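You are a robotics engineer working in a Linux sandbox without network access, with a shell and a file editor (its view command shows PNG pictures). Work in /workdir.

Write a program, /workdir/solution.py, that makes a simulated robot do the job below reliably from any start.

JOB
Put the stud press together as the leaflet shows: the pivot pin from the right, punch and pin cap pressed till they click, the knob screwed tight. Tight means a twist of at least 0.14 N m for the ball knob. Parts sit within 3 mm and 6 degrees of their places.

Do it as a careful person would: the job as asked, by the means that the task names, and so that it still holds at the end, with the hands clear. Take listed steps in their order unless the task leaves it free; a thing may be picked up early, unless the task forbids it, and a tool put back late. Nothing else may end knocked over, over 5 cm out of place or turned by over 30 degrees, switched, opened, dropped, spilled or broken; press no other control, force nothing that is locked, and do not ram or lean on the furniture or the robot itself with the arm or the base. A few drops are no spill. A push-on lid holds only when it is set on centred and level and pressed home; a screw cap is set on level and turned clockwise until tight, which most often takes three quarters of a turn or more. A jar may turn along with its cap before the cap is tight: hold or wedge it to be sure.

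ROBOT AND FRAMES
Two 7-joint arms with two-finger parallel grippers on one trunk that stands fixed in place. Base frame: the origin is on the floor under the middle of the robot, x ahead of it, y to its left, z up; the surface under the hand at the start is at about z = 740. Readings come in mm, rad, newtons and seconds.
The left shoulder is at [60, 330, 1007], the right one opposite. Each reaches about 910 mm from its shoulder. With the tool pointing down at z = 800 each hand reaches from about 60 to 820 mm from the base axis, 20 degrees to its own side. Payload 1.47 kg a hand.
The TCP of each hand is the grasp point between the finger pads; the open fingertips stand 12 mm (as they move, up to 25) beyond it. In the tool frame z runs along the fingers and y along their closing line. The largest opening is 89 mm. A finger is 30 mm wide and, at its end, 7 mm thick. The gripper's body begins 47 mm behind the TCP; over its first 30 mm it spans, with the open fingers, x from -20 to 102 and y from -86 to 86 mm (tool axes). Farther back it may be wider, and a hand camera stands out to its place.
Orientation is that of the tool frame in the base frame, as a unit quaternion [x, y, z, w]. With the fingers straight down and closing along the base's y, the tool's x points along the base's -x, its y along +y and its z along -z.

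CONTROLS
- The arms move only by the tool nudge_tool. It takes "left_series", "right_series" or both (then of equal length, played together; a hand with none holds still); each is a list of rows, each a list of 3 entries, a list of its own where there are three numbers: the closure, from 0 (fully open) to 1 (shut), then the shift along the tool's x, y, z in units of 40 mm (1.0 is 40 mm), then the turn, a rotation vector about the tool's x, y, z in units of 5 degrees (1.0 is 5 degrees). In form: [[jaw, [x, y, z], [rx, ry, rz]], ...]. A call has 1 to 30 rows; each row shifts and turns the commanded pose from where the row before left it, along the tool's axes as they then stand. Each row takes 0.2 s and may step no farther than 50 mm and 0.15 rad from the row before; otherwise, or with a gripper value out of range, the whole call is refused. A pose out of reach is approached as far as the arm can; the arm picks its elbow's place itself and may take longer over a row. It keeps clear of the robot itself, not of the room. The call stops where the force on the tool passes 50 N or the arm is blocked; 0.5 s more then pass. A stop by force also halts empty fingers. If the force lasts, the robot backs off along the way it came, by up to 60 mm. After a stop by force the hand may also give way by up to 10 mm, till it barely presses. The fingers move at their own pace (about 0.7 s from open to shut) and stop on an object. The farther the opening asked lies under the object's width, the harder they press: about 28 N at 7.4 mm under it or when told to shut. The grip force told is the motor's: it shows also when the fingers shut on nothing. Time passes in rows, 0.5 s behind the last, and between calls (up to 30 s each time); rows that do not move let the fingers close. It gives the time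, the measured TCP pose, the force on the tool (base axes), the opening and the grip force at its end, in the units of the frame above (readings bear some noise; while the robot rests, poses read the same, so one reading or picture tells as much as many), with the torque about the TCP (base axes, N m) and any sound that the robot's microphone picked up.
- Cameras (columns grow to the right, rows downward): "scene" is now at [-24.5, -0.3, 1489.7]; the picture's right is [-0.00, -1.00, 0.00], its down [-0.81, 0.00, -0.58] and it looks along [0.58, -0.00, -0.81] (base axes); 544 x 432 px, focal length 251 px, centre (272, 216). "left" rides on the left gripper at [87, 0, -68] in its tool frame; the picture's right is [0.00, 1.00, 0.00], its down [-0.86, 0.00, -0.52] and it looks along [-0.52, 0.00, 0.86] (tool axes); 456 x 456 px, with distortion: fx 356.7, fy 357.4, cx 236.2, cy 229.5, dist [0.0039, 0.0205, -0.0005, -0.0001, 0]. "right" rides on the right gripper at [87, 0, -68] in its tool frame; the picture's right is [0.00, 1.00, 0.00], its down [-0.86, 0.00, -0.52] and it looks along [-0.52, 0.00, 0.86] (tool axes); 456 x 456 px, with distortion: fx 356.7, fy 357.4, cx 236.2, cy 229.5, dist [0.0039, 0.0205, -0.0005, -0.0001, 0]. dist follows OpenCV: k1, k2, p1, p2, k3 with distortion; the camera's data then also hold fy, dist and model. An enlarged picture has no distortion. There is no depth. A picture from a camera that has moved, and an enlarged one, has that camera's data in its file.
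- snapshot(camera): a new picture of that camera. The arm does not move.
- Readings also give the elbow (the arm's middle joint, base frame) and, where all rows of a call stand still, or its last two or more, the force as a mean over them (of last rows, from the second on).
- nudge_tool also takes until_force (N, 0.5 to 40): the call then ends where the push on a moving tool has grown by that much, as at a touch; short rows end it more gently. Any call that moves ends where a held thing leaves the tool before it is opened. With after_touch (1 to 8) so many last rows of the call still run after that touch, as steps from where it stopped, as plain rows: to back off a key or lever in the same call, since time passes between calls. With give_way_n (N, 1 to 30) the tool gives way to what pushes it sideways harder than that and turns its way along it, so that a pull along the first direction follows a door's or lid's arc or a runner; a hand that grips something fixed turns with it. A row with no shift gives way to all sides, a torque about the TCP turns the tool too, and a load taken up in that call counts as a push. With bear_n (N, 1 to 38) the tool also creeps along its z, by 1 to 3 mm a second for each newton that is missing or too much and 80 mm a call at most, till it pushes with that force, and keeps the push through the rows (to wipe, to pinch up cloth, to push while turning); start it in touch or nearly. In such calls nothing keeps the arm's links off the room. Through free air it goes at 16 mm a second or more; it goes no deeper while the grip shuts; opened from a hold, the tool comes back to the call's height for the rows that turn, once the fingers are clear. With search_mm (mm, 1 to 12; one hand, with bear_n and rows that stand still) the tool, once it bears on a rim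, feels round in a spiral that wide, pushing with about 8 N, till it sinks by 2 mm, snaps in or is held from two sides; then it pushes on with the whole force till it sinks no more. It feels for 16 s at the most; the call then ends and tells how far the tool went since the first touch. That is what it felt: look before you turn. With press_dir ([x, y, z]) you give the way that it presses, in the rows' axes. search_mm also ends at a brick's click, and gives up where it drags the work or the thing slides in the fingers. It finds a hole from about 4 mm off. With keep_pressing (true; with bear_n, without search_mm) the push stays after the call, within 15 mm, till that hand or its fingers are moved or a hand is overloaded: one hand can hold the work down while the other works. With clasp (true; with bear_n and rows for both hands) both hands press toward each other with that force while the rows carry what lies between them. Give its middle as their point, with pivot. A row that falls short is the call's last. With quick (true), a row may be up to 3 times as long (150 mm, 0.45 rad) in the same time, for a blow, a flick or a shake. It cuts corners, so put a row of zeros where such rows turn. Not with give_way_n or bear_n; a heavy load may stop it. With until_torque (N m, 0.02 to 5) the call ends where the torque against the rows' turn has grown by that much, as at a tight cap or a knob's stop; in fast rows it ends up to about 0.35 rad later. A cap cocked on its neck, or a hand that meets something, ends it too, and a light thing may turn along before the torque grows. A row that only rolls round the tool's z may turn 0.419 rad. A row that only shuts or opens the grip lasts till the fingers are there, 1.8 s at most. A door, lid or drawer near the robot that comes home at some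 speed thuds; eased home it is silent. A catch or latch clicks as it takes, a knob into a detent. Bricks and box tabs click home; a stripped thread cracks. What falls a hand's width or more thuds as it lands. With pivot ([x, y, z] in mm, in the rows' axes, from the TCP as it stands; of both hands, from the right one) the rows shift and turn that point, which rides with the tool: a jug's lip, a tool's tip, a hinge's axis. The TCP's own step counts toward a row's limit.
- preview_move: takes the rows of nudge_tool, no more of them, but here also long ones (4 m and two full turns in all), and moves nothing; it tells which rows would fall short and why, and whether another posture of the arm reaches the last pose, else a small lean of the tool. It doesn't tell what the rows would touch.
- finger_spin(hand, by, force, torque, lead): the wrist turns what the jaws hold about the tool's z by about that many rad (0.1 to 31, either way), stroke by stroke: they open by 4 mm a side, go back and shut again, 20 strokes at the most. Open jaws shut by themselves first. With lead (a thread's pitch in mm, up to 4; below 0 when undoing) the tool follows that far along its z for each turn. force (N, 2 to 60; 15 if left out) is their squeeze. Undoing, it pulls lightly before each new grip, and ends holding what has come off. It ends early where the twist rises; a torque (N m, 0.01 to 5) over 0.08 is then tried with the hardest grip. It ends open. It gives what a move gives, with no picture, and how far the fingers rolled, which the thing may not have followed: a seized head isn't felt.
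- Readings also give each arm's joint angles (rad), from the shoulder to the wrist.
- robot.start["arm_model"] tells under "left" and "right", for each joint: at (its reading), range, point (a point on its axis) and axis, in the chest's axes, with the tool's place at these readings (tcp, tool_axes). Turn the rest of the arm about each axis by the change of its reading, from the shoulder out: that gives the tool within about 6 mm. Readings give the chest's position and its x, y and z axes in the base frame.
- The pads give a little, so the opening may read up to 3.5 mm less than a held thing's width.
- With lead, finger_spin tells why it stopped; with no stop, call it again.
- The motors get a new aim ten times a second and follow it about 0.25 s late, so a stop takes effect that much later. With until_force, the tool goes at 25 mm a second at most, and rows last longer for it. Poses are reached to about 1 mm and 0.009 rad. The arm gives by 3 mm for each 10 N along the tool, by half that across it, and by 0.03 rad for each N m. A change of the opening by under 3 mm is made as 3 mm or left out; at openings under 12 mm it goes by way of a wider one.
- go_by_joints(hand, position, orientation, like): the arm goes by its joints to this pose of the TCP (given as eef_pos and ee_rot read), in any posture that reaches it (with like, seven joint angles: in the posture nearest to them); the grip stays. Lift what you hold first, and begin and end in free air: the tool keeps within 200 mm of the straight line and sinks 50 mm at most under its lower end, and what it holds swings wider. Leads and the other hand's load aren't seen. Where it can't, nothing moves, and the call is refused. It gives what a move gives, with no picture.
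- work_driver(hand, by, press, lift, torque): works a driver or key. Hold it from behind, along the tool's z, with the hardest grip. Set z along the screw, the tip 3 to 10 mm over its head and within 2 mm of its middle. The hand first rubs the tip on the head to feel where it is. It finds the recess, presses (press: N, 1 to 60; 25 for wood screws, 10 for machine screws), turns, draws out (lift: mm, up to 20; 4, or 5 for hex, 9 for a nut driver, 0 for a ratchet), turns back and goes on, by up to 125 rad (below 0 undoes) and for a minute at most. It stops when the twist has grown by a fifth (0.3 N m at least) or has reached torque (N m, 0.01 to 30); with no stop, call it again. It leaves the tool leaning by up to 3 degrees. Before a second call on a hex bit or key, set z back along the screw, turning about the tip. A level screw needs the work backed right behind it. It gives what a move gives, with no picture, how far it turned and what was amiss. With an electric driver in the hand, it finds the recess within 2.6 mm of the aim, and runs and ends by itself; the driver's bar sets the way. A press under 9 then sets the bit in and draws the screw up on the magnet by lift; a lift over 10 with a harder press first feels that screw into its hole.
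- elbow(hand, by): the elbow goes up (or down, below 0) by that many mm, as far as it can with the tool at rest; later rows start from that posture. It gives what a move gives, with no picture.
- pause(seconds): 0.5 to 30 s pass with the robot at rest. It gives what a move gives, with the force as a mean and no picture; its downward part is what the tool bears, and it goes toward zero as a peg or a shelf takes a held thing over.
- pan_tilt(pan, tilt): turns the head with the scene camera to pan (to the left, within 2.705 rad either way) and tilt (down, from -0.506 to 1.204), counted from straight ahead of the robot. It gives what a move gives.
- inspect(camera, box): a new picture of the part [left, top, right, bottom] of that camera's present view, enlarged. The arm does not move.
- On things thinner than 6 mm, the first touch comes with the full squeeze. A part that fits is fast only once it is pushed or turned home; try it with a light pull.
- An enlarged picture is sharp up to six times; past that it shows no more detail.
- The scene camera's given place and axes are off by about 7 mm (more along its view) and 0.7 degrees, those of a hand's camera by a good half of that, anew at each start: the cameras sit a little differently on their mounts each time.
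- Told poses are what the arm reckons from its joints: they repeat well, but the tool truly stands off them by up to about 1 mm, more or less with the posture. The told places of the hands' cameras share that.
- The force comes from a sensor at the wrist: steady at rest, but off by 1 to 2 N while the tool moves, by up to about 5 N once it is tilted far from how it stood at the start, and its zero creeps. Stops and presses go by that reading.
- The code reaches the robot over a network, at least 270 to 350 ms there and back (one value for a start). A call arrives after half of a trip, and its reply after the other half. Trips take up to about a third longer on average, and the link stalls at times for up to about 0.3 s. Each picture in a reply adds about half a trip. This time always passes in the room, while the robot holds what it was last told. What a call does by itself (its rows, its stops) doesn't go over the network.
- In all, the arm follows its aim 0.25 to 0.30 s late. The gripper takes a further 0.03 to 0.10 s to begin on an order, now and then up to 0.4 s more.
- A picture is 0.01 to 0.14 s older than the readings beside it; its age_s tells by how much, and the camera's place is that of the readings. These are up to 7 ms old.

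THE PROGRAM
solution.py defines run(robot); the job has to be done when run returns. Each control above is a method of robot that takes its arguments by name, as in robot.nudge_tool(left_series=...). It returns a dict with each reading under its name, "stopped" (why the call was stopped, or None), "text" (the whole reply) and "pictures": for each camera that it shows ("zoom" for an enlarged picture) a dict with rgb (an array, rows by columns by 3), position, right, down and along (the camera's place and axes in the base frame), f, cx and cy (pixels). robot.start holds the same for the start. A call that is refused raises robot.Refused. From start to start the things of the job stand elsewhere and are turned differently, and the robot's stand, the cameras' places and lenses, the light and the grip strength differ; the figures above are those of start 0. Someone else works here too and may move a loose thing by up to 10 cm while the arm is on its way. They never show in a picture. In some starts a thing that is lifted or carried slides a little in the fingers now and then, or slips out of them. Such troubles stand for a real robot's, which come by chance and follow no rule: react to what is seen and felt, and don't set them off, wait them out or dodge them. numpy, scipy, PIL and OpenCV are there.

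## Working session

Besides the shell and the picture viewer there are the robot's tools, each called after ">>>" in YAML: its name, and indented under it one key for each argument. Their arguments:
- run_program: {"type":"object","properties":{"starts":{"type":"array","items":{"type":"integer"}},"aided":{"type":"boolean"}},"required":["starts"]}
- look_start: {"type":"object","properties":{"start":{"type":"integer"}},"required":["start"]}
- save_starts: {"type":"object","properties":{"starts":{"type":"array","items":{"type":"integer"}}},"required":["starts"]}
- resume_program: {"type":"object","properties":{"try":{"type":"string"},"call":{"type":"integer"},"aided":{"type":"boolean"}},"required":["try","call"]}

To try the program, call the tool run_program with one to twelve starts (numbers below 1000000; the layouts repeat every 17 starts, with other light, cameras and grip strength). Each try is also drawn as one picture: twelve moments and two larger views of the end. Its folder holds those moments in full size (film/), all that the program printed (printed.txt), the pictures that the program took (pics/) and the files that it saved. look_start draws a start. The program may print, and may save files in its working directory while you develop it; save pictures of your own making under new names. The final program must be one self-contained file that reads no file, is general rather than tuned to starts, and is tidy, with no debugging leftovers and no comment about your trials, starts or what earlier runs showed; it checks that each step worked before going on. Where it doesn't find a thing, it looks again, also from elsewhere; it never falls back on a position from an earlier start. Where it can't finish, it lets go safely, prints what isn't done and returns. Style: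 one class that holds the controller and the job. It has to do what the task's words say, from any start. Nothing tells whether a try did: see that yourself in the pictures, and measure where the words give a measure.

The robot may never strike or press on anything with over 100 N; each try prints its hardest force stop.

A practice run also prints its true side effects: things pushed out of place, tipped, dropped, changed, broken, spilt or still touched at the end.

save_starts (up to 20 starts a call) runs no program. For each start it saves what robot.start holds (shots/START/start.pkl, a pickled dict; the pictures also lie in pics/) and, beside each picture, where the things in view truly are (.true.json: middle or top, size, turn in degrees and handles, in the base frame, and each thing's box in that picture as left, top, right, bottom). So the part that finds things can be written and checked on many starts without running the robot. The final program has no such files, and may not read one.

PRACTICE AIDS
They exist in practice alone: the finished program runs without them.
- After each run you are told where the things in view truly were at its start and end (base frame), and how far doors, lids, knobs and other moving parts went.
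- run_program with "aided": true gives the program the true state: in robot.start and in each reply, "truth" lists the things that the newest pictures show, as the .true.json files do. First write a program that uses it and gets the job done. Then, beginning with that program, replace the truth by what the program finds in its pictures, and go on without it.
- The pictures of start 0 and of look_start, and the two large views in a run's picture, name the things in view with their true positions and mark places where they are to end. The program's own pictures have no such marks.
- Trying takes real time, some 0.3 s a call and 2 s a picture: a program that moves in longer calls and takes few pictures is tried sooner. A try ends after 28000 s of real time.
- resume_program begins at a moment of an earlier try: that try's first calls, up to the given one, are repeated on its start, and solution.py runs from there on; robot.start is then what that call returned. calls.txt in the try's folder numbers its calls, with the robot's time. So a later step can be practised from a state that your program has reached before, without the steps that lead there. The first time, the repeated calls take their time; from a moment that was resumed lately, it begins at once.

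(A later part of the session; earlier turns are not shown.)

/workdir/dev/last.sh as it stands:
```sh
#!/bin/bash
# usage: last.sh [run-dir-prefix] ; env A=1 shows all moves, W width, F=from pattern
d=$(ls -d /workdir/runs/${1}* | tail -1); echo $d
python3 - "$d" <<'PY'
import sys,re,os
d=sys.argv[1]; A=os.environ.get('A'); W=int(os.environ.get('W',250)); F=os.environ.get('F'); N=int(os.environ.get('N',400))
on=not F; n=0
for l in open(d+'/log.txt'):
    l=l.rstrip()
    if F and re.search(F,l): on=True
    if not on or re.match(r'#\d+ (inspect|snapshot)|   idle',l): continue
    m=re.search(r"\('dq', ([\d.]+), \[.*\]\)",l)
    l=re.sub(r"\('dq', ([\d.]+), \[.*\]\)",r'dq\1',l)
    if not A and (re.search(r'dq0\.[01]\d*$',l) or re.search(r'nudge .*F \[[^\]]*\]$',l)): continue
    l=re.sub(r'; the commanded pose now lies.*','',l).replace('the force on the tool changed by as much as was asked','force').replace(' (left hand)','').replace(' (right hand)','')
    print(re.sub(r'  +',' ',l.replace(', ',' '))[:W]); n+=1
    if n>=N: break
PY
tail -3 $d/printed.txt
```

```bash
cd /workdir && cat src/b_arm.py; ls; ls runs | tail -20
```

```text
class StudPress:
    """The controller of the two arms and the assembly job."""

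    def __init__(self, robot):
        self.robot = robot
        self.troubles = RuntimeError, ValueError, LookupError, robot.Refused
        self.read = dict(robot.start)
        self.hands = ('left', 'right')
        self.rng = np.random.default_rng(1)
        self.jaw = dict.fromkeys(self.hands, 0.0)
        self.plain = {camera: picture(camera, data) for camera, data in robot.start['pictures'].items()}
        self.station = dict.fromkeys(self.plain, BENCH_TOP)  # as each arm or camera reckons it
        self.mount = dict.fromkeys(self.plain, np.eye(4))    # each camera's offset from its told place
        self.frame = np.eye(4)  # the pose of the press, which stands loose on its board
        self.goals = dict(GOALS)
        self.looks = dict(LOOKS)
        self.aim = {}           # the commanded tool poses in the base frame, where they are known
        self.white = {}         # what each camera makes of neutral grey
        self.sightings = {}     # each camera's pictures of the press, with the pose at which they show it
        self.templates = {}     # outlines that have been worked out
        self.views = []         # pictures in which the loose parts still lie as they do now
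        self.leaflet = []       # its shapes, where it stands
        self.parts = {}         # the poses of the parts that no hand holds
        self.held = {}          # hand: (part, its pose in the tool frame)
        self.latest = 'left'    # the hand that travelled last
        self.clicks = 0         # how many the microphone has heard
        self.ready = False      # whether the press has been found and measured
        self.searching = True   # whether parts that aren't found yet are still to be looked for
        self.fast = set()       # the parts that have been heard or felt to hold
        self.done = []          # the parts that are fitted and have been seen in their places

    # ------------------------------------------------------------ readings

    def call(self, control, **arguments):
        """Works one of the robot's controls and keeps its readings."""
        reply = getattr(self.robot, control)(**arguments)
        self.read.update(reply)
        self.clicks += 'snap' in reply['text'] or 'click' in reply['text']
        return reply

    def other(self, hand):
        return 'left' if hand == 'right' else 'right'

    def joints(self, hand):
        return np.array(self.read[hand + '_joint angles'], float)

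    def width(self, hand):
        return float(self.read[hand + '_grip_width'])

    def force(self, hand):
        return np.array(self.read[hand + '_ft_force']) @ self.station[hand][:3, :3]

    def tool(self, hand):
        told = np.eye(4)
        told[:3, :3] = Rotation.from_quat(self.read[hand + '_ee_rot']).as_matrix()
        told[:3, 3] = self.read[hand + '_eef_pos']
        return inv(self.station[hand]) @ told

    # ------------------------------------------------------------ kinematics

    def forward(self, hand, postures):
        """The tool's pose, and a point and the axis of each joint, for each posture."""
        model = self.robot.start['arm_model'][hand]
        chest = np.eye(4)
        chest[:3, :3], chest[:3, 3] = np.transpose(self.robot.start['chest axes']), self.robot.start['chest position']
        link = np.tile(inv(self.station[hand]) @ chest, (len(postures), 1, 1))
        points, axes = [], []
        for turn, point, axis in zip((postures - model['at']).T, np.array(model['point']), unit(model['axis'])):
            points.append(link[:, :3, :3] @ point + link[:, :3, 3])
            axes.append(link[:, :3, :3] @ axis)
            cross, turn = np.cross(np.eye(3), axis), turn[:, None, None]
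            joint = np.tile(np.eye(4), (len(postures), 1, 1))
            joint[:, :3, :3] += np.sin(turn) * cross + (1 - np.cos(turn)) * (cross @ cross)
            joint[:, :3, 3] = point - joint[:, :3, :3] @ point
            link = link @ joint
        tool = np.eye(4)
        tool[:3, :3], tool[:3, 3] = np.transpose(model['tool_axes']), model['tcp']
        return link @ tool, np.stack(points, 1), np.stack(axes, 1)

    def limits(self, hand):
        """Joint ranges that leave room for short straight moves and keep the arm off itself."""
        low, high = np.transpose(self.robot.start['arm_model'][hand]['range'])
        return low + [0.3, 0.3, 0.3, 0.4, 0.3, 0.35, 0.3], high - [0.3, 0.3, 0.3, 0.3, 0.3, 0.55, 0.3]

    def inverse(self, hand, targets, postures, rounds=30):
        """Postures near the given ones for these tool poses, and how freely each moves (0: missed)."""
        low, high = self.limits(hand)
        for _ in range(rounds):
            tools, points, axes = self.forward(hand, postures)
            turn = Rotation.from_matrix(targets[..., :3, :3] @ tools[:, :3, :3].transpose(0, 2, 1)).as_rotvec()
            error = np.c_[(targets[..., :3, 3] - tools[:, :3, 3]) / 300, turn]
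            jacobian = np.concatenate([np.cross(axes, tools[:, None, :3, 3] - points) / 300, axes], 2)
            square = jacobian.transpose(0, 2, 1) @ jacobian
            step = (jacobian @ np.linalg.solve(square + 1e-3 * np.eye(6), error[..., None]))[..., 0]
            step *= np.minimum(1, 0.6 / np.maximum(abs(step).max(1, keepdims=True), 1e-9))
            postures = np.clip(postures + step, low, high)
        return postures, np.sqrt(abs(np.linalg.eigvalsh(square)[:, 0])) * (norm(error, axis=1) < 4e-3)

    # ------------------------------------------------------------ clearances

    def links(self, hand, postures):
        """Balls that cover the arm from the shoulder to the flange, and the tool's pose."""
        tools, points, axes = self.forward(hand, postures)
        shoulder, upper, elbow, wrist, flange = (points[:, i] for i in (1, 2, 3, 5, 6))
        forearm = axes[:, 4] * ((wrist - elbow) * axes[:, 4]).sum(1, keepdims=True)
        back = tools[:, :3, 2]
        balls = [(shoulder + (upper - shoulder) * s, 70) for s in (0.55, 0.8, 1)] + [(elbow, 70)]
        balls += [(wrist - forearm * s, 55) for s in (0.75, 0.6, 0.45, 0.3, 0.15)]
        balls += [(wrist + axes[:, 5] * 30, 50), (wrist, 55), (flange - back * 90, 52), (flange - back * 45, 46)]
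        # the brackets that stand out beside the elbow and the wrist
        balls += [(elbow + (wrist - forearm * 0.72 - elbow) * s - axes[:, 3] * 76, 48) for s in (0, 0.5, 1)]
        balls += [(wrist - forearm * s - axes[:, 5] * out, 40) for s, out in ((0, 52), (0.15, 58), (0.3, 42))]
        centres, radii = zip(*balls)
        return np.stack(centres, 1), np.array(radii, float), tools

    def body(self, hand, posture=None, margin=0):
        """An arm with its hand, as solids: as it stands, or in the given posture."""
        balls, radii, tools = self.links(hand, (self.joints(hand) if posture is None else posture)[None])
        tool = self.tool(hand) if posture is None else tools[0]
        out = [('ball', pose(at), np.full(3, radius + margin)) for at, radius in zip(balls[0], radii)]
        return out + solids(sum(gripper(self.width(hand)), []), tool)

    def holder(self, name):
        return next((hand for hand in self.held if self.held[hand][0] == name), None)

    def place(self, name):
        """A part's pose, wherever it is."""
        hand = self.holder(name)
        return self.tool(hand) @ self.held[hand][1] if hand else self.parts[name]

    def put(self, name, at):
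        """Notes a part's pose, wherever it is."""
        hand = self.holder(name)
        if hand:
            self.held[hand] = name, inv(self.tool(hand)) @ at
        else:
            self.parts[name] = at

    def fixtures(self, without=()):
        """The press, the board and the parts on them, as solids."""
        out = solids(FRAME + CASTING, self.frame) + solids(BOARD + RING)
        for name, at in self.parts.items():
            if name not in without:
                out += solids(SHAPES[name], at)
        return out

    def room(self, hand, without=(), alone=False, margin=ARM_MARGIN):
        """All that this hand has to keep off."""
        trunk = [lathe([(700, 70), (1010, 70)], pose((60, SIDE[hand] * 330, 0))),
                 lathe([(700, 80 + margin), (1080 + margin, 80 + margin)], pose((60, -SIDE[hand] * 330, 0)))]
        trunk += [lathe([(700, 50), (1550, 50)], pose((-40, 0, 0))), box((-200, 150), (-450, 450), (600, 760))]
        out = self.fixtures(without) + solids(BENCH + NEIGHBOURS + self.leaflet)
        out += solids(trunk, inv(self.station[hand]))
        if self.searching and len(self.parts) + len(self.held) < len(SHAPES):  # a missing part may lie anywhere
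            out += solids([box((-250, 300), (-300, 320), (TABLE, 100))])
        if not alone:
            out += self.body(self.other(hand), margin=margin)
            name = self.held.get(self.other(hand), [None])[0]
            if name and name not in without:
                out += solids(SHAPES[name], self.place(name))
        return out

    def hand_gap(self, tools, width, things, step=9):
        """The hand's clearance at each tool pose; all but the pads count as 3 mm bigger."""
        pads, rest = gripper(width)
        pads, rest = skin(solids(pads), step * 0.7), np.vstack([skin(solids(rest[:5]), step * 2.2),
                                                               skin(solids(rest[5:]), step * 1.3)])
        return np.minimum(distance(carry(tools, pads), things, 40).min(1),
                          distance(carry(tools, rest), things, 43).min(1) - 3)

    def arm_gap(self, hand, postures, things):
        """The arm's clearance in each posture."""
        balls, radii, _ = self.links(hand, postures)
        return (distance(balls, things, 130) - radii).min(1)

    def travel_gap(self, hand, postures, things):
        """The least clearance of the arm, the hand and its load in each posture."""
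        tools = self.forward(hand, postures)[0]
        gap = np.minimum(self.arm_gap(hand, postures, things), self.hand_gap(tools, self.width(hand), things, 15))
        if hand in self.held:
            name, grip = self.held[hand]
            gap = np.minimum(gap, distance(carry(tools, skin(solids(SHAPES[name], grip), 10)), things, 40).min(1))
        return gap

    # ------------------------------------------------------------ planning

    def postures(self, hand, paths, things, seeds=20):
        """For each path of tool poses the best posture at its start and a cost (inf: none will do)."""
        paths = np.array(paths)
        now = self.joints(hand)
        low, high = self.limits(hand)
        starts = np.array([0.6, -0.1, -0.3, 1.9, 0, 1.2, 0]) + self.rng.uniform(-1, 1, (seeds, 7)) * [
            1.4, 0.8, 1.3, 0.4, 2.4, 0.8, 2.6]
        starts[0] = now
        which = np.repeat(np.arange(len(paths)), seeds)
        found, cost, first = np.tile(starts, (len(paths), 1)), np.zeros(len(which)), None
        for k in range(paths.shape[1]):
            before = found
            found, ease = self.inverse(hand, paths[which, k], before, 10 if k else 30)
            gap = self.arm_gap(hand, found, things)
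            spare = np.minimum(found - low, high - found)
            cost += (np.maximum(0.35 - spare, 0).sum(1) * 3 + np.maximum(0.22 - ease, 0) * 12
                     + np.maximum(40 - gap, 0) / 30) / paths.shape[1]
            if k == 0:
                first = found
                across = self.forward(hand, found)[1][:, 5, 1] * -SIDE[hand]
                cost += (norm(found - now, axis=1) * 0.12 + np.maximum(abs(found[:, 2]) - 1.4, 0)
                         + np.maximum(across, 0) / 200)
            good = (ease > 0.07) & (gap > 8) & ((abs(found - before).max(1) < 0.8) | (k == 0))
            found, cost, first, which = found[good], cost[good], first[good], which[good]
            if not len(which):
                break
        best = [(np.inf, None)] * len(paths)
        for i in np.argsort(-cost):
            best[which[i]] = cost[i], first[i]
        return best

    def route(self, hand, goal, margin):
        """Postures that lead to the goal posture through free air, joined by straight joint moves."""
        things, start = self.room(hand, margin=margin), self.joints(hand)
        ends = np.array([start, goal])
        end_gaps, end_tools = self.travel_gap(hand, ends, things), self.forward(hand, ends)[0]

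        def advance(a, b):
            """The last free posture on the way from a to b."""
            way = np.linspace(a, b, int(norm(b - a) / 0.05) + 3)
            need = np.minimum(22, (end_gaps - 1.5 + 25 * norm(way[:, None] - ends, axis=2)).min(1))
            for k in range(1, len(way), 12):
                tight = np.flatnonzero(self.travel_gap(hand, way[k:k + 12], things) < need[k:k + 12])
                if len(tight):
                    return way[max(k + tight[0] - 3, 0)]
            return b

        def grow(tree, toward):
            """Extends a tree's nearest branch toward a posture; tells whether it got there."""
            branch = min(tree, key=lambda branch: norm((branch[-1] - toward) * [2, 2, 1.5, 1.5, 1, 1, 0.5]))
            reached = advance(branch[-1], toward)
            if reached is toward or norm(reached - branch[-1]) > 0.1:
                tree.append(branch + [reached])
            return reached is toward

        if advance(start, goal) is goal:
            return [goal]
        trees = [[[start]], [[goal]]]
        shifts = [(UP * up - tool[:3, 2] * back, tool)
                  for up, back in ((0, 90), (70, 0), (120, 120), (160, 0), (260, 0)) for tool in end_tools]
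        for k in range(900):
            tree = trees[k % 2]
            if k < len(shifts):
                toward = self.inverse(hand, pose(shifts[k][0]) @ shifts[k][1], ends[k % 2][None], 12)[0][0]
            else:
                near = tree[self.rng.integers(len(tree))][-1] if k % 3 else start + (goal - start) * self.rng.random()
                toward = np.clip(near + self.rng.normal(0, 0.55, 7), *self.limits(hand))
            size = len(tree)
            grow(tree, toward)
            if len(tree) > size and grow(trees[1 - k % 2], tree[-1][-1]):
                rest, way = trees[0][-1] + trees[1][-1][-2::-1], [start]
                while len(rest) > 1:
                    skip = next((i for i in range(len(rest) - 1, 1, -1) if advance(rest[0], rest[i]) is rest[i]), 1)
                    rest = rest[skip:]
                    way.append(rest[0])
                return way[1:]
        raise RuntimeError(f'no free way for the {hand} arm')

    # ------------------------------------------------------------ moving

    def swing(self, hand, posture, target=None, splits=3):
        """One straight joint move; a long or refused one is halved.  Tells whether the robot made it."""
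        start = self.joints(hand)
        if abs(posture - start).max() < 1.5:
            told = self.station[hand] @ (self.forward(hand, posture[None])[0][0] if target is None else target)
            try:
                reply = self.call('go_by_joints', hand=hand, position=told[:3, 3].tolist(), like=posture.tolist(),
                                  orientation=Rotation.from_matrix(told[:3, :3]).as_quat().tolist())
            except self.robot.Refused:
                splits -= 1
            else:
                self.aim[hand] = None if reply['stopped'] else told
                self.check_holds()
                if reply['stopped'] or 'leant' in reply['text']:
                    raise RuntimeError(f'the {hand} arm met something on its way')
                return True
        return (splits > 0 and self.swing(hand, (start + posture) / 2, None, splits)
                and self.swing(hand, posture, target, splits))

    def approach(self, hand, posture, target=None):
        """A swing that is taken back if it meets something, or leads toward a press that has been moved."""
        start, before = self.joints(hand), self.tool(hand)[:3, 3]
        try:
            made = self.swing(hand, posture, target)
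            gaps = distance(np.array([before, self.tool(hand)[:3, 3]]), solids(FRAME + CASTING, self.frame), 400)
            if made and gaps[1] < min(200, gaps[0] - 20) and self.press_moved(hand):
                raise RuntimeError('the press is no longer where it was')
        except RuntimeError:
            self.safely(self.swing, hand, start)
            self.follow_frame()
            raise
        return made

    def travel(self, hand, target, posture=None):
        """Takes the tool through free air to a pose; where the robot refuses, by a wider way."""
        self.latest, move = hand, self.swing if posture is PARKED else self.approach
        for margin in ARM_MARGIN + np.array([0, 25, 50]):
            if posture is None:
                posture = self.postures(hand, [[target]], self.room(hand, margin=margin), 60)[0][1]
            if posture is None:
                break
            way = self.route(hand, posture, margin)
            if all(move(hand, via) for via in way[:-1]) and move(hand, posture, target):
                return
        raise RuntimeError(f"the {hand} arm can't get to its place")

    def nudge(self, hand, rows, **options):
        """Plays rows with one hand."""
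        reply = self.call('nudge_tool', **{hand + '_series': rows}, **options)
        if reply['stopped'] or 'bear_n' in options or 'give_way_n' in options:
            self.aim[hand] = None
        self.check_holds()
        return reply

    def slide(self, hand, target, step=20, **options):
        """Moves the tool straight to a pose; tells whether it got there unstopped."""
        start = self.tool(hand) if self.aim.get(hand) is None else inv(self.station[hand]) @ self.aim[hand]
        move = inv(start) @ target
        turn = Rotation.from_matrix(move[:3, :3]).as_rotvec(degrees=True)
        count = int(max(norm(move[:3, 3]) / step, norm(turn) / 5)) + 1
        rows = [[self.jaw[hand], (move[:3, 3] @ pose(turn=turn * i / count)[:3, :3] / count / 40).tolist(),
                 (turn / count / 5).tolist()] for i in range(count)]
        self.aim[hand] = self.station[hand] @ target
        return not any(self.nudge(hand, rows[i:i + 30], **options)['stopped'] for i in range(0, count, 30))

    def stay(self, hand, count=1, **options):
        """Rows that don't move."""
        return self.nudge(hand, [[self.jaw[hand], [0, 0, 0], [0, 0, 0]]] * count, **options)

    def check_holds(self):
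        """Makes sure that the hands still have their parts."""
        for hand in self.hands:
            if hand in self.held and self.width(hand) < 3:
                raise RuntimeError(f'the {self.held.pop(hand)[0]} slipped out')

    def open_to(self, hand, width):
        """Sets the fingers to an opening; at 0 they grip."""
        self.jaw[hand] = float(np.clip(1 - width / 89, 0, 1))
        return self.stay(hand)

    def park(self, hand):
        """Takes an arm out of the other one's way and out of the head's view."""
        if abs(self.joints(hand) - PARKED).max() > 0.2:
            self.travel(hand, self.forward(hand, PARKED[None])[0][0], PARKED)

    def clear(self):
        """Parks both hands, the one that came last first."""
        for hand in self.latest, self.other(self.latest):
            self.park(hand)
__pycache__
dev
m1.png
m2.png
pics
runs
shots
solution.py
solution_10of10.py
solution_v2_10of10.py
solution_v3.py
src
src_10of10
src_ctx10
src_ctx11
src_ctx12
src_ctx5
src_ctx8
src_v2
src_v3
start0
tools_list.py
059_start1018
059_start1019
059_start1020
059_start1021
059_start1022
060_start1023
060_start1024
060_start1025
060_start1026
060_start1027
061_start1028
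061_start1029
061_start1030
061_start1031
061_start1032
062_start1033
062_start1034
062_start1035
062_start1036
062_start1037
```

```bash
cd /workdir && cat dev/e8.py dev/build.sh dev/final.sh; ls dev; sed -n 1,140p dev/devrun.py; sed -n 244,251p src/d_job.py
```

```text
def run(robot):
    s=Dev(robot)
    if 'truth' in robot.start: s.S0=s.true_station()
    s.run()
#!/bin/bash
# dev build: sources + dev helpers + given experiment
cd /workdir; cat src/[a-y]_*.py dev/devbase.py "$@" > solution.py; python3 -m py_compile solution.py
#!/bin/bash
# the final, self-contained program
cd /workdir; cat src/[a-z]_*.py > solution.py; python3 -m py_compile solution.py
ba.py
build.sh
devbase.py
diag.py
e1.py
e10.py
e11.py
e12.py
e13.py
e14.py
e2.py
e20.py
e21.py
e22.py
e23.py
e3.py
e4.py
e5.py
e6.py
e7.py
e8.py
e9.py
endpics.py
fake.py
final.sh
fit1.py
fit2.py
fit3.py
kin.py
kinmove.py
kinrand.py
kinsim.py
kinslip.py
l.sh
last.sh
layouts.pkl
lib.py
meas.py
mklay.py
mont.py
offl.py
pinstat.py
pm.py
replay.py
rerun.py
springs.py
state.py
steps.py
sub.py
sum.sh
twist_stub.py
vis0.py
x1.npy
        """Holds a part in line before its place, as the cameras see it from each distance back."""
        hand = self.holder(name)
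        helper, grip = self.other(hand), self.held[hand][1]
        if helper not in self.held:
            self.park(helper)
        plan = self.insist(self.plan_fit, hand, name, grip, self.width(hand))
        self.travel(hand, plan.path[0], plan.posture)
        self.slide(hand, plan.path[1] @ pose((0, 0, -backs[0])))sed: can't read dev/devrun.py: No such file or directory
```

```bash
cd /workdir && cat dev/kinsim.py; cat dev/fake.py | head -120; python3 dev/endpics.py 062
```

```text
import sys,time
exec(open('/workdir/dev/offl.py').read())
class Kin(StudPress):
    """kinematics only; vision is perfect"""
    def setq(s,h,q,T=None):
        T=s.station[h]@(s.forward(h,q[None])[0][0] if T is None else T)
        s.read[h+'_joint angles']=q.tolist(); s.read[h+'_eef_pos']=T[:3,3].tolist(); s.read[h+'_ee_rot']=Rotation.from_matrix(T[:3,:3]).as_quat().tolist()
    def ik(s,h,T,q):
        lim=s.limits; s.limits=lambda h: np.transpose(s.robot.start['arm_model'][h]['range'])+np.array([[0.05],[-0.05]])
        q2,e=s.inverse(h,T[None],q[None],25); del s.limits
        if e[0]==0: print('   IK MISS',h,T[:3,3].round()); 
        return q2[0]
    def call(s,c,**k):
        s.n=getattr(s,'n',0)+1; stop=None
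        if c=='go_by_joints':
            h=k['hand']; T=np.eye(4); T[:3,:3]=Rotation.from_quat(k['orientation']).as_matrix(); T[:3,3]=k['position']; T=inv(s.station[h])@T
            s.setq(h,s.ik(h,T,np.array(k['like'])),T)
        elif c=='nudge_tool':
            for h in s.hands:
                for jaw,d,r in k.get(h+'_series',[]):
                    T=s.tool(h)@pose(np.array(d)*40,np.array(r)*5); s.setq(h,s.ik(h,T,s.joints(h)),T)
                    s.read[h+'_grip_width']=max(89*(1-jaw),s.want.get(h,0))
            if 'left_series' in k and 'right_series' in k: s.clicks+=1
        elif c=='finger_spin': stop='twist'
        return dict(stopped=stop,text='')
    want={}
    def pick(s,h,name,grip,width):
        i=[i for i,g in enumerate(HEAD_GRIPS[name]+STEM_GRIPS.get(name,[])) if g[0] is grip]
        s.picks.append(h[0]+str(i[0])); s.want={**s.want,h:width}; super().pick(h,name,grip,width)
    def lay_down(s,h,p=2):
        n=s.held[h][0]; super().lay_down(h,p)
        if p==2: s.parts[n]=pose(UP*2.5)@s.parts[n]; s.picks.append('v%s'%s.parts[n][:2,3].round().astype(int).tolist())
    def shove(s,name):
        s.log=[]; old=s.slide
        def sl(h,T,*a,**k): s.log.append((s.tool(h),T)); return old(h,T,*a,**k)
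        s.slide=sl; super().shove(name); del s.slide
        if s.log: d=(s.log[-1][1]-s.log[-1][0])[:3,3]; d=d-5*unit(d); s.parts[name]=pose(d*(1,1,0))@s.parts[name]; s.picks.append('>%s'%d[:2].round().astype(int).tolist())
    def let_go(s,h,back=50): s.want={**s.want,h:0}; super().let_go(h,back)
    def force(s,h): return np.zeros(3)
    def twist(s,h): return 1
    def resists(s,h,w): return True
    def slide(s,h,T,step=20,**o):
        if o.get('until_force')==3 and abs(T[2,3]-s.tool(h)[2,3]+90)<0.01: return False
        return super().slide(h,T,step,**o)
    def measure(s,name,*a,**k): return np.ones(1)
    def check(s,name,short=0): s.parts[name]=s.goals[name]
    def survey(s): pass
    def follow_frame(s): pass
    def press_moved(s,h): s.pm=getattr(s,"pm",0)+1; return False
    def lose(s,name,t): raise RuntimeError(t)
    def take_step(s,name): super().take_step(name); s.out.append(f"{name}:{''.join(s.picks)}:{time.time()-s.t:.0f}"); s.t=time.time(); s.picks=[]
    def route(s,h,g,m):
        t=time.time(); w=super().route(h,g,m)
        if time.time()-t>5: print('   slow route',h,len(w),round(time.time()-t,1))
        return w
def kin(n):
    s=Kin(Fake(n)); t=truth(n); c=t['press frame']['centre']; S=s.S0=pose((c[0]-10,c[1],749)); s.station=dict.fromkeys(s.station,S); s.picks=[]; s.out=[]; s.t=time.time()
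    s.parts,s.leaflet=pickle.load(open('/workdir/dev/layouts.pkl','rb'))[n]; s.ready=True
    s.parts={k:s.settled(k,v) for k,v in s.parts.items()}
    for h in s.hands: s.open_to(h,89); s.park(h)
    return s
V=False
if __name__=='__main__':
    for n in map(int,sys.argv[1:]):
        s=kin(n); t0=time.time(); s.assemble(); s.clear()
        print(n,' '.join(s.out),s.n,round(time.time()-t0),flush=True)
import pickle, json, sys, glob, os
import numpy as np
src=''.join(open(f).read() for f in sorted(glob.glob('/workdir/src/[a-y]_*.py')))
exec(compile(src,'src','exec'))
class Fake:
    class Refused(Exception): pass
    def __init__(s,n):
        s.start=pickle.load(open(f'/workdir/shots/{n}/start.pkl','rb'))
def truth(n):
    out={}
    for f in glob.glob(f'/workdir/shots/{n}/pics/*.true.json'):
        d=json.load(open(f))
        for t in (d if isinstance(d,list) else d.get('things',d.get('truth'))): out[t['name']]=t
    return out
def make(n):
    s=StudPress(Fake(n)); t=truth(n); c=t['press frame']['centre']; S=pose((c[0]-10,c[1],749))
    s.station={'left':S,'right':S,'scene':S}; s.parts=dict(SOCKETS); s.S0=S; s.T=t
    return s
```

View /tmp/m.png

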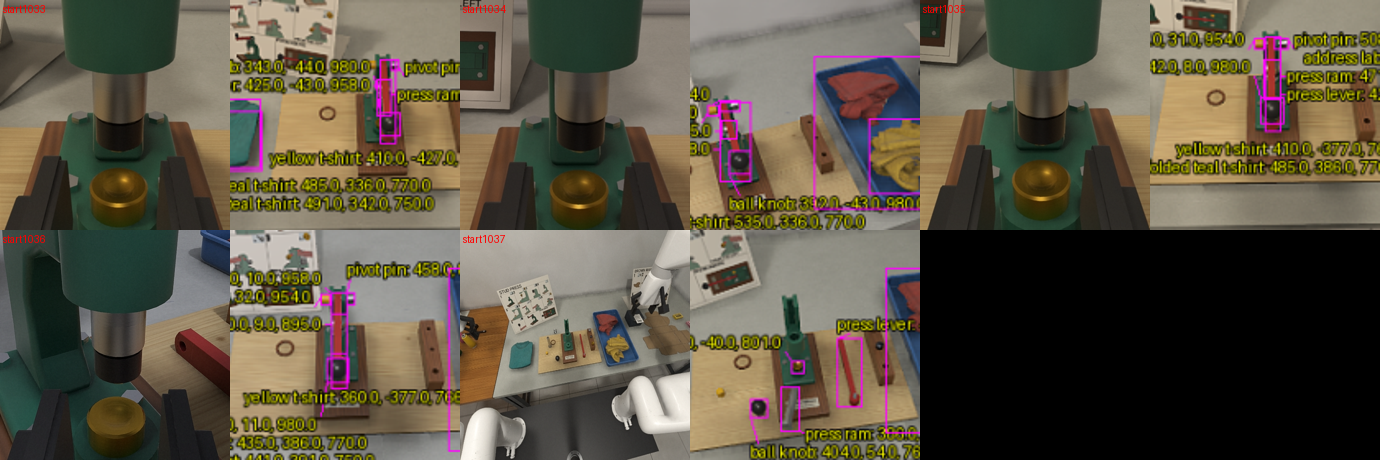

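```bash
cd /workdir && cat dev/devbase.py; cat dev/endpics.py; cat dev/l.sh
```

```text
import time as _time, pickle as _pickle
from PIL import Image as _Image
_T0=_time.time()
NAMES={'press frame':'frame','cup die':'die','return spring':'spring','press ram':'ram','stud punch':'punch','press lever':'lever','pivot pin':'pin','pin cap':'cap','ball knob':'knob'}
_log=open('log.txt','a')
def log(*a):
    print(*[np.round(x,2).tolist() if isinstance(x,(np.ndarray,float,np.floating)) else x for x in a],file=_log,flush=True)
def print(*a,file=None,flush=True,_p=print): _p(*a,file=_log,flush=True)
class Dev(StudPress):
    def call(self,control,**k):
        self.n=getattr(self,'n',0)+1
        try: r=super().call(control,**k)
        except self.robot.Refused as e:
            log(f'#{self.n}',control,'REFUSED',e); self.n-=1; raise
        hs=[k['hand']] if 'hand' in k else [h for h in self.hands if h+'_series' in k]
        for h in hs:
            known=('time','left_','right_','chest','head pan','left joints','right joints')
            extra=[l for l in r['text'].split('\n') if not l.startswith(known)]
            log(f'#{self.n} t{r["time"]:.0f}',control[:5],h[0],self.tool(h)[:3,3].round(1),'w',self.width(h),'F',self.force(h).round(1),{a:np.round(b,2).tolist() for a,b in k.items() if a not in('hand','position','orientation','like','left_series','right_series')} or '',
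                ('dq',round(float(abs(self.joints(h)-k['like']).max()),2),self.joints(h).round(1).tolist()) if 'like' in k else self.joints(h).round(1).tolist() if 'knob' in self.parts and 'cap' in self.done and self.parts['knob'][2,3]>150 else '',' | '.join(extra))
        for h in self.hands:
            p=self.tool(h)[:3,3]; o=self.__dict__.setdefault('lastp',{}).get(h,p); self.lastp[h]=p
            if h not in hs and control=='nudge_tool' and norm(p-o)>1.2: log('   idle',h[0],p.round(1),'moved',(p-o).round(1),'F',self.force(h).round(1))
        if not hs: log(f'#{self.n}',control,k.get('camera',''))
        for t in r.get('truth',[]):
            self.truth=getattr(self,'truth',{}); self.truth[t['name']]=t
        return r
    def note(self,*a):
        try: self.note_(*a)
        except Exception as e: log('NOTE FAILED',repr(e))
    def note_(self,name,views,at,rough,fine,ev,sh):
        m=lambda T: carry(T,MIDDLES[name]); self.k=getattr(self,'k',0)+1
        t=[t for n,t in getattr(self,'truth',{}).items() if NAMES.get(n)==name]
        log(f'  M{self.k}',name,''.join(v.camera[0] for v in views),'at',fine[:3,3].round(1),'ax',fine[:3,2].round(3).tolist(),'d',(m(fine)-m(at)).round(1),round(float(angle(at[:3,2],fine[:3,2])),1),'r-f',round(float(norm(m(fine)-m(rough))),1),'ev',ev,'sh',sh if sh is not ev else '',
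            ('true',(np.array(t[0]['centre'])-self.S0[:3,3]).tolist(),t[0]['tilt']) if t and hasattr(self,'S0') else '')
        ims=[]
        for v in views[-4:]:
            im=np.clip(v.rgb-2,0,255).astype(np.uint8).copy(); E=self.eye(v)
            for nm,T,col in ((name,fine,(255,0,255)),('frame',self.frame,(0,255,255)))[:1 if name=='frame' else 2]:
                p=carry(T,outline(LOOKS[nm][0],(inv(T)@E)[:3,3],1.0)[0]); p=p[cover(p,E[:3,3],self.screens(v,nm)+(solids(SHAPES[name],fine) if nm=='frame' and name!='frame' else []),1.5)==0]
                u=project(v,carry(inv(E),p)); u=np.round(u[inside(v,u)]).astype(int); im[u[:,1],u[:,0]]=col
            if im.shape[0]>500:
                u=project(v,carry(inv(E),m(fine))).astype(int); im=np.array(_Image.fromarray(im).crop((u[0]-220,u[1]-220,u[0]+220,u[1]+220)))
            ims.append(np.pad(im,((0,456-im.shape[0]),(0,0),(0,0))))
        if ims: _Image.fromarray(np.hstack(ims)).save(f'M{self.k:02d}_{name}.jpg',quality=92)
    def refine(self,name,at,views,*a,**k):
        out=super().refine(name,at,views,*a,**k); self.lastfit=name,views,at,(a[3] if len(a)>3 else at),out[0],out[1]; return out
    def measure(self,name,*a,**k):
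        ev=super().measure(name,*a,**k); self.note(*self.lastfit[:5],ev,self.lastfit[5]); return ev
    def follow_frame(self):
        old=self.frame; super().follow_frame(); self.note('frame',self.lastfit[1],old,self.frame,self.frame,self.lastfit[5],self.lastfit[5])
    def search(self,name,views,*a,**k):
        at,ev=super().search(name,views,*a,**k)
        if name in SHAPES: self.note(name,views,at,at,at,ev,ev)
        return at,ev
    def take_step(self,name):
        super().take_step(name); self.checkpoint(name)
    def checkpoint(self,name):
        dump(self,f's_{name}.pkl'); log('CHECKPOINT',name,self.n,round(_time.time()-_T0),'cpu',round(_time.process_time()),'MB',__import__('resource').getrusage(0).ru_maxrss//1024)
    def true_station(self):
        self.truth={t['name']:t for t in self.robot.start['truth']}
        c=self.truth['press frame']['centre']; return pose((c[0]-10,c[1],749))
    def true_pos(self,name):
        t=[t for n,t in self.truth.items() if NAMES.get(n)==name][0]
        return np.array(t['centre'])-self.S0[:3,3],t['yaw'],t['tilt']
    def see(self,name=None,box=None):
        if box is None:
            r=self.call('snapshot',camera='scene')
        else: r=self.call('inspect',camera='scene',box=box)
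        if name: log('  TRUE',name,*self.true_pos(name))
    def zoom(self,cam,point,radius):
        if cam=='scene':
            p=self.robot.start['pictures']['scene']; C=np.eye(4); C[:3,:3]=np.c_[p['right'],p['down'],p['along']]; C[:3,3]=p['position']; C=inv(self.S0)@C; W,H=544,432
        else: p=self.robot.start['pictures'][cam]; C=self.tool(cam)@CAMERA; W=H=456
        x,y,z=carry(inv(C),np.array([point],float))[0]; u,v,r=p['cx']+p['f']*x/z,p['cy']+p['f']*y/z,p['f']*radius/z
        b=[int(np.clip(a,0,m)) for a,m in zip((u-r,v-r,u+r,v+r),(W,H,W,H))]
        return self.call('inspect',camera=cam,box=b)
    def true_parts(self):
        self.parts=dict(SOCKETS)
        for n,(h,turn) in {'ram':(10,(0,0,0)),'spring':(0,DOWN),'cap':(0,DOWN),'knob':(0,DOWN)}.items():
            self.parts[n]=pose(self.true_pos(n)[0]*[1,1,0]+[0,0,h],turn)
        c,yaw,_=self.true_pos('lever')
        self.parts['lever']=pose((c[0],c[1],10),(0,0,yaw+90))@pose((83.5,0,0),(0,180,0))
def pack(v):
    d=dict(vars(v)); d['maps']={}; d.pop('image'); d['rgb']=cv2.imencode('.png',np.clip(v.rgb-1.5,0,255).astype(np.uint8))[1]; return d
def dump(s,name):
    d={k:v for k,v in s.__dict__.items() if k not in('robot','troubles','read','templates','sightings','views','plain')}
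    d['read']={k:v for k,v in s.read.items() if k!='pictures'}; d['views']=[pack(v) for v in s.views]
    d['plain']={k:pack(v) for k,v in s.plain.items()}
    _pickle.dump(d,open(name,'wb'))

def unpack(d):
    v=SimpleNamespace(**d); v.rgb=cv2.imdecode(v.rgb,1).astype(np.float32)+2; v.image=np.sqrt(v.rgb*(120/np.median(v.rgb)))*16; return v
def resumed(robot,path):
    d=_pickle.load(open(path,'rb')); now=dict(robot.start)
    robot.start.update({k:d['read'][k] for k in('arm_model','chest axes','chest position')}); robot.start['pictures']={}
    s=Dev(robot); s.__dict__.update(d); s.n0=s.n; s.k=0; s.views=[unpack(v) for v in s.views]; s.plain={k:unpack(v) for k,v in s.plain.items()}
    return s
# endpics.py run-prefix... : per start the punch check, the press before the knob, and the end
import glob,os,sys,json
import numpy as np
from PIL import Image, ImageDraw
rows=[]
for d in sorted(sum([glob.glob(f'/workdir/runs/{p}_start*') for p in sys.argv[1:]],[])):
    pics=sorted(glob.glob(d+'/pics/*_zoom.png'),key=lambda f:int(os.path.basename(f).split('_')[0]))
    J=[json.load(open(p[:-4]+'.json')) for p in pics]
    calls=[l.split() for l in open(d+'/calls.txt')]; ins=[int(c[0]) for c in calls if c[3]=='inspect']
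    low=[k for k,j in enumerate(J) if j['position'][2]<935 and -0.65<j['along'][2]<-0.3 and abs(j['position'][1])<260]
    last=max([k for k in low if k<len(J)*0.78] or [0])
    ends=sorted(glob.glob(d+'/film/*.png'))
    F=Image.open(d+'/film.png').convert('RGB'); end=F.crop((240,715,380,855)).resize((230,230),Image.BICUBIC)
    ims=[Image.open(p).convert('RGB').resize((230,230)) for p in (pics[last],)]+[end]
    R=Image.new('RGB',(460,230))
    for k,i in enumerate(ims): R.paste(i,(230*k,0))
    ImageDraw.Draw(R).text((3,3),d[-9:],fill=(255,0,0)); rows.append(R)
W=Image.new('RGB',(460*3,230*((len(rows)+2)//3)))
for k,r in enumerate(rows): W.paste(r,(460*(k%3),230*(k//3)))
W.save('/tmp/m.png')
#!/bin/bash
# compact log: l.sh run from [to]
F="$2" W=${W:-230} /workdir/dev/last.sh $1 | grep -v "go_by.*dq[0-9.]*$" | sed "s/{'until_force': \([0-9.]*\)}/uf\1/; s/stopped in row/st/; s/ r-f [0-9.]*//; s/nudge //; s/: force$//" | awk -v to="${3:-NEVER}" 'NR>2 && $0 ~ to {exit} {print}'
```

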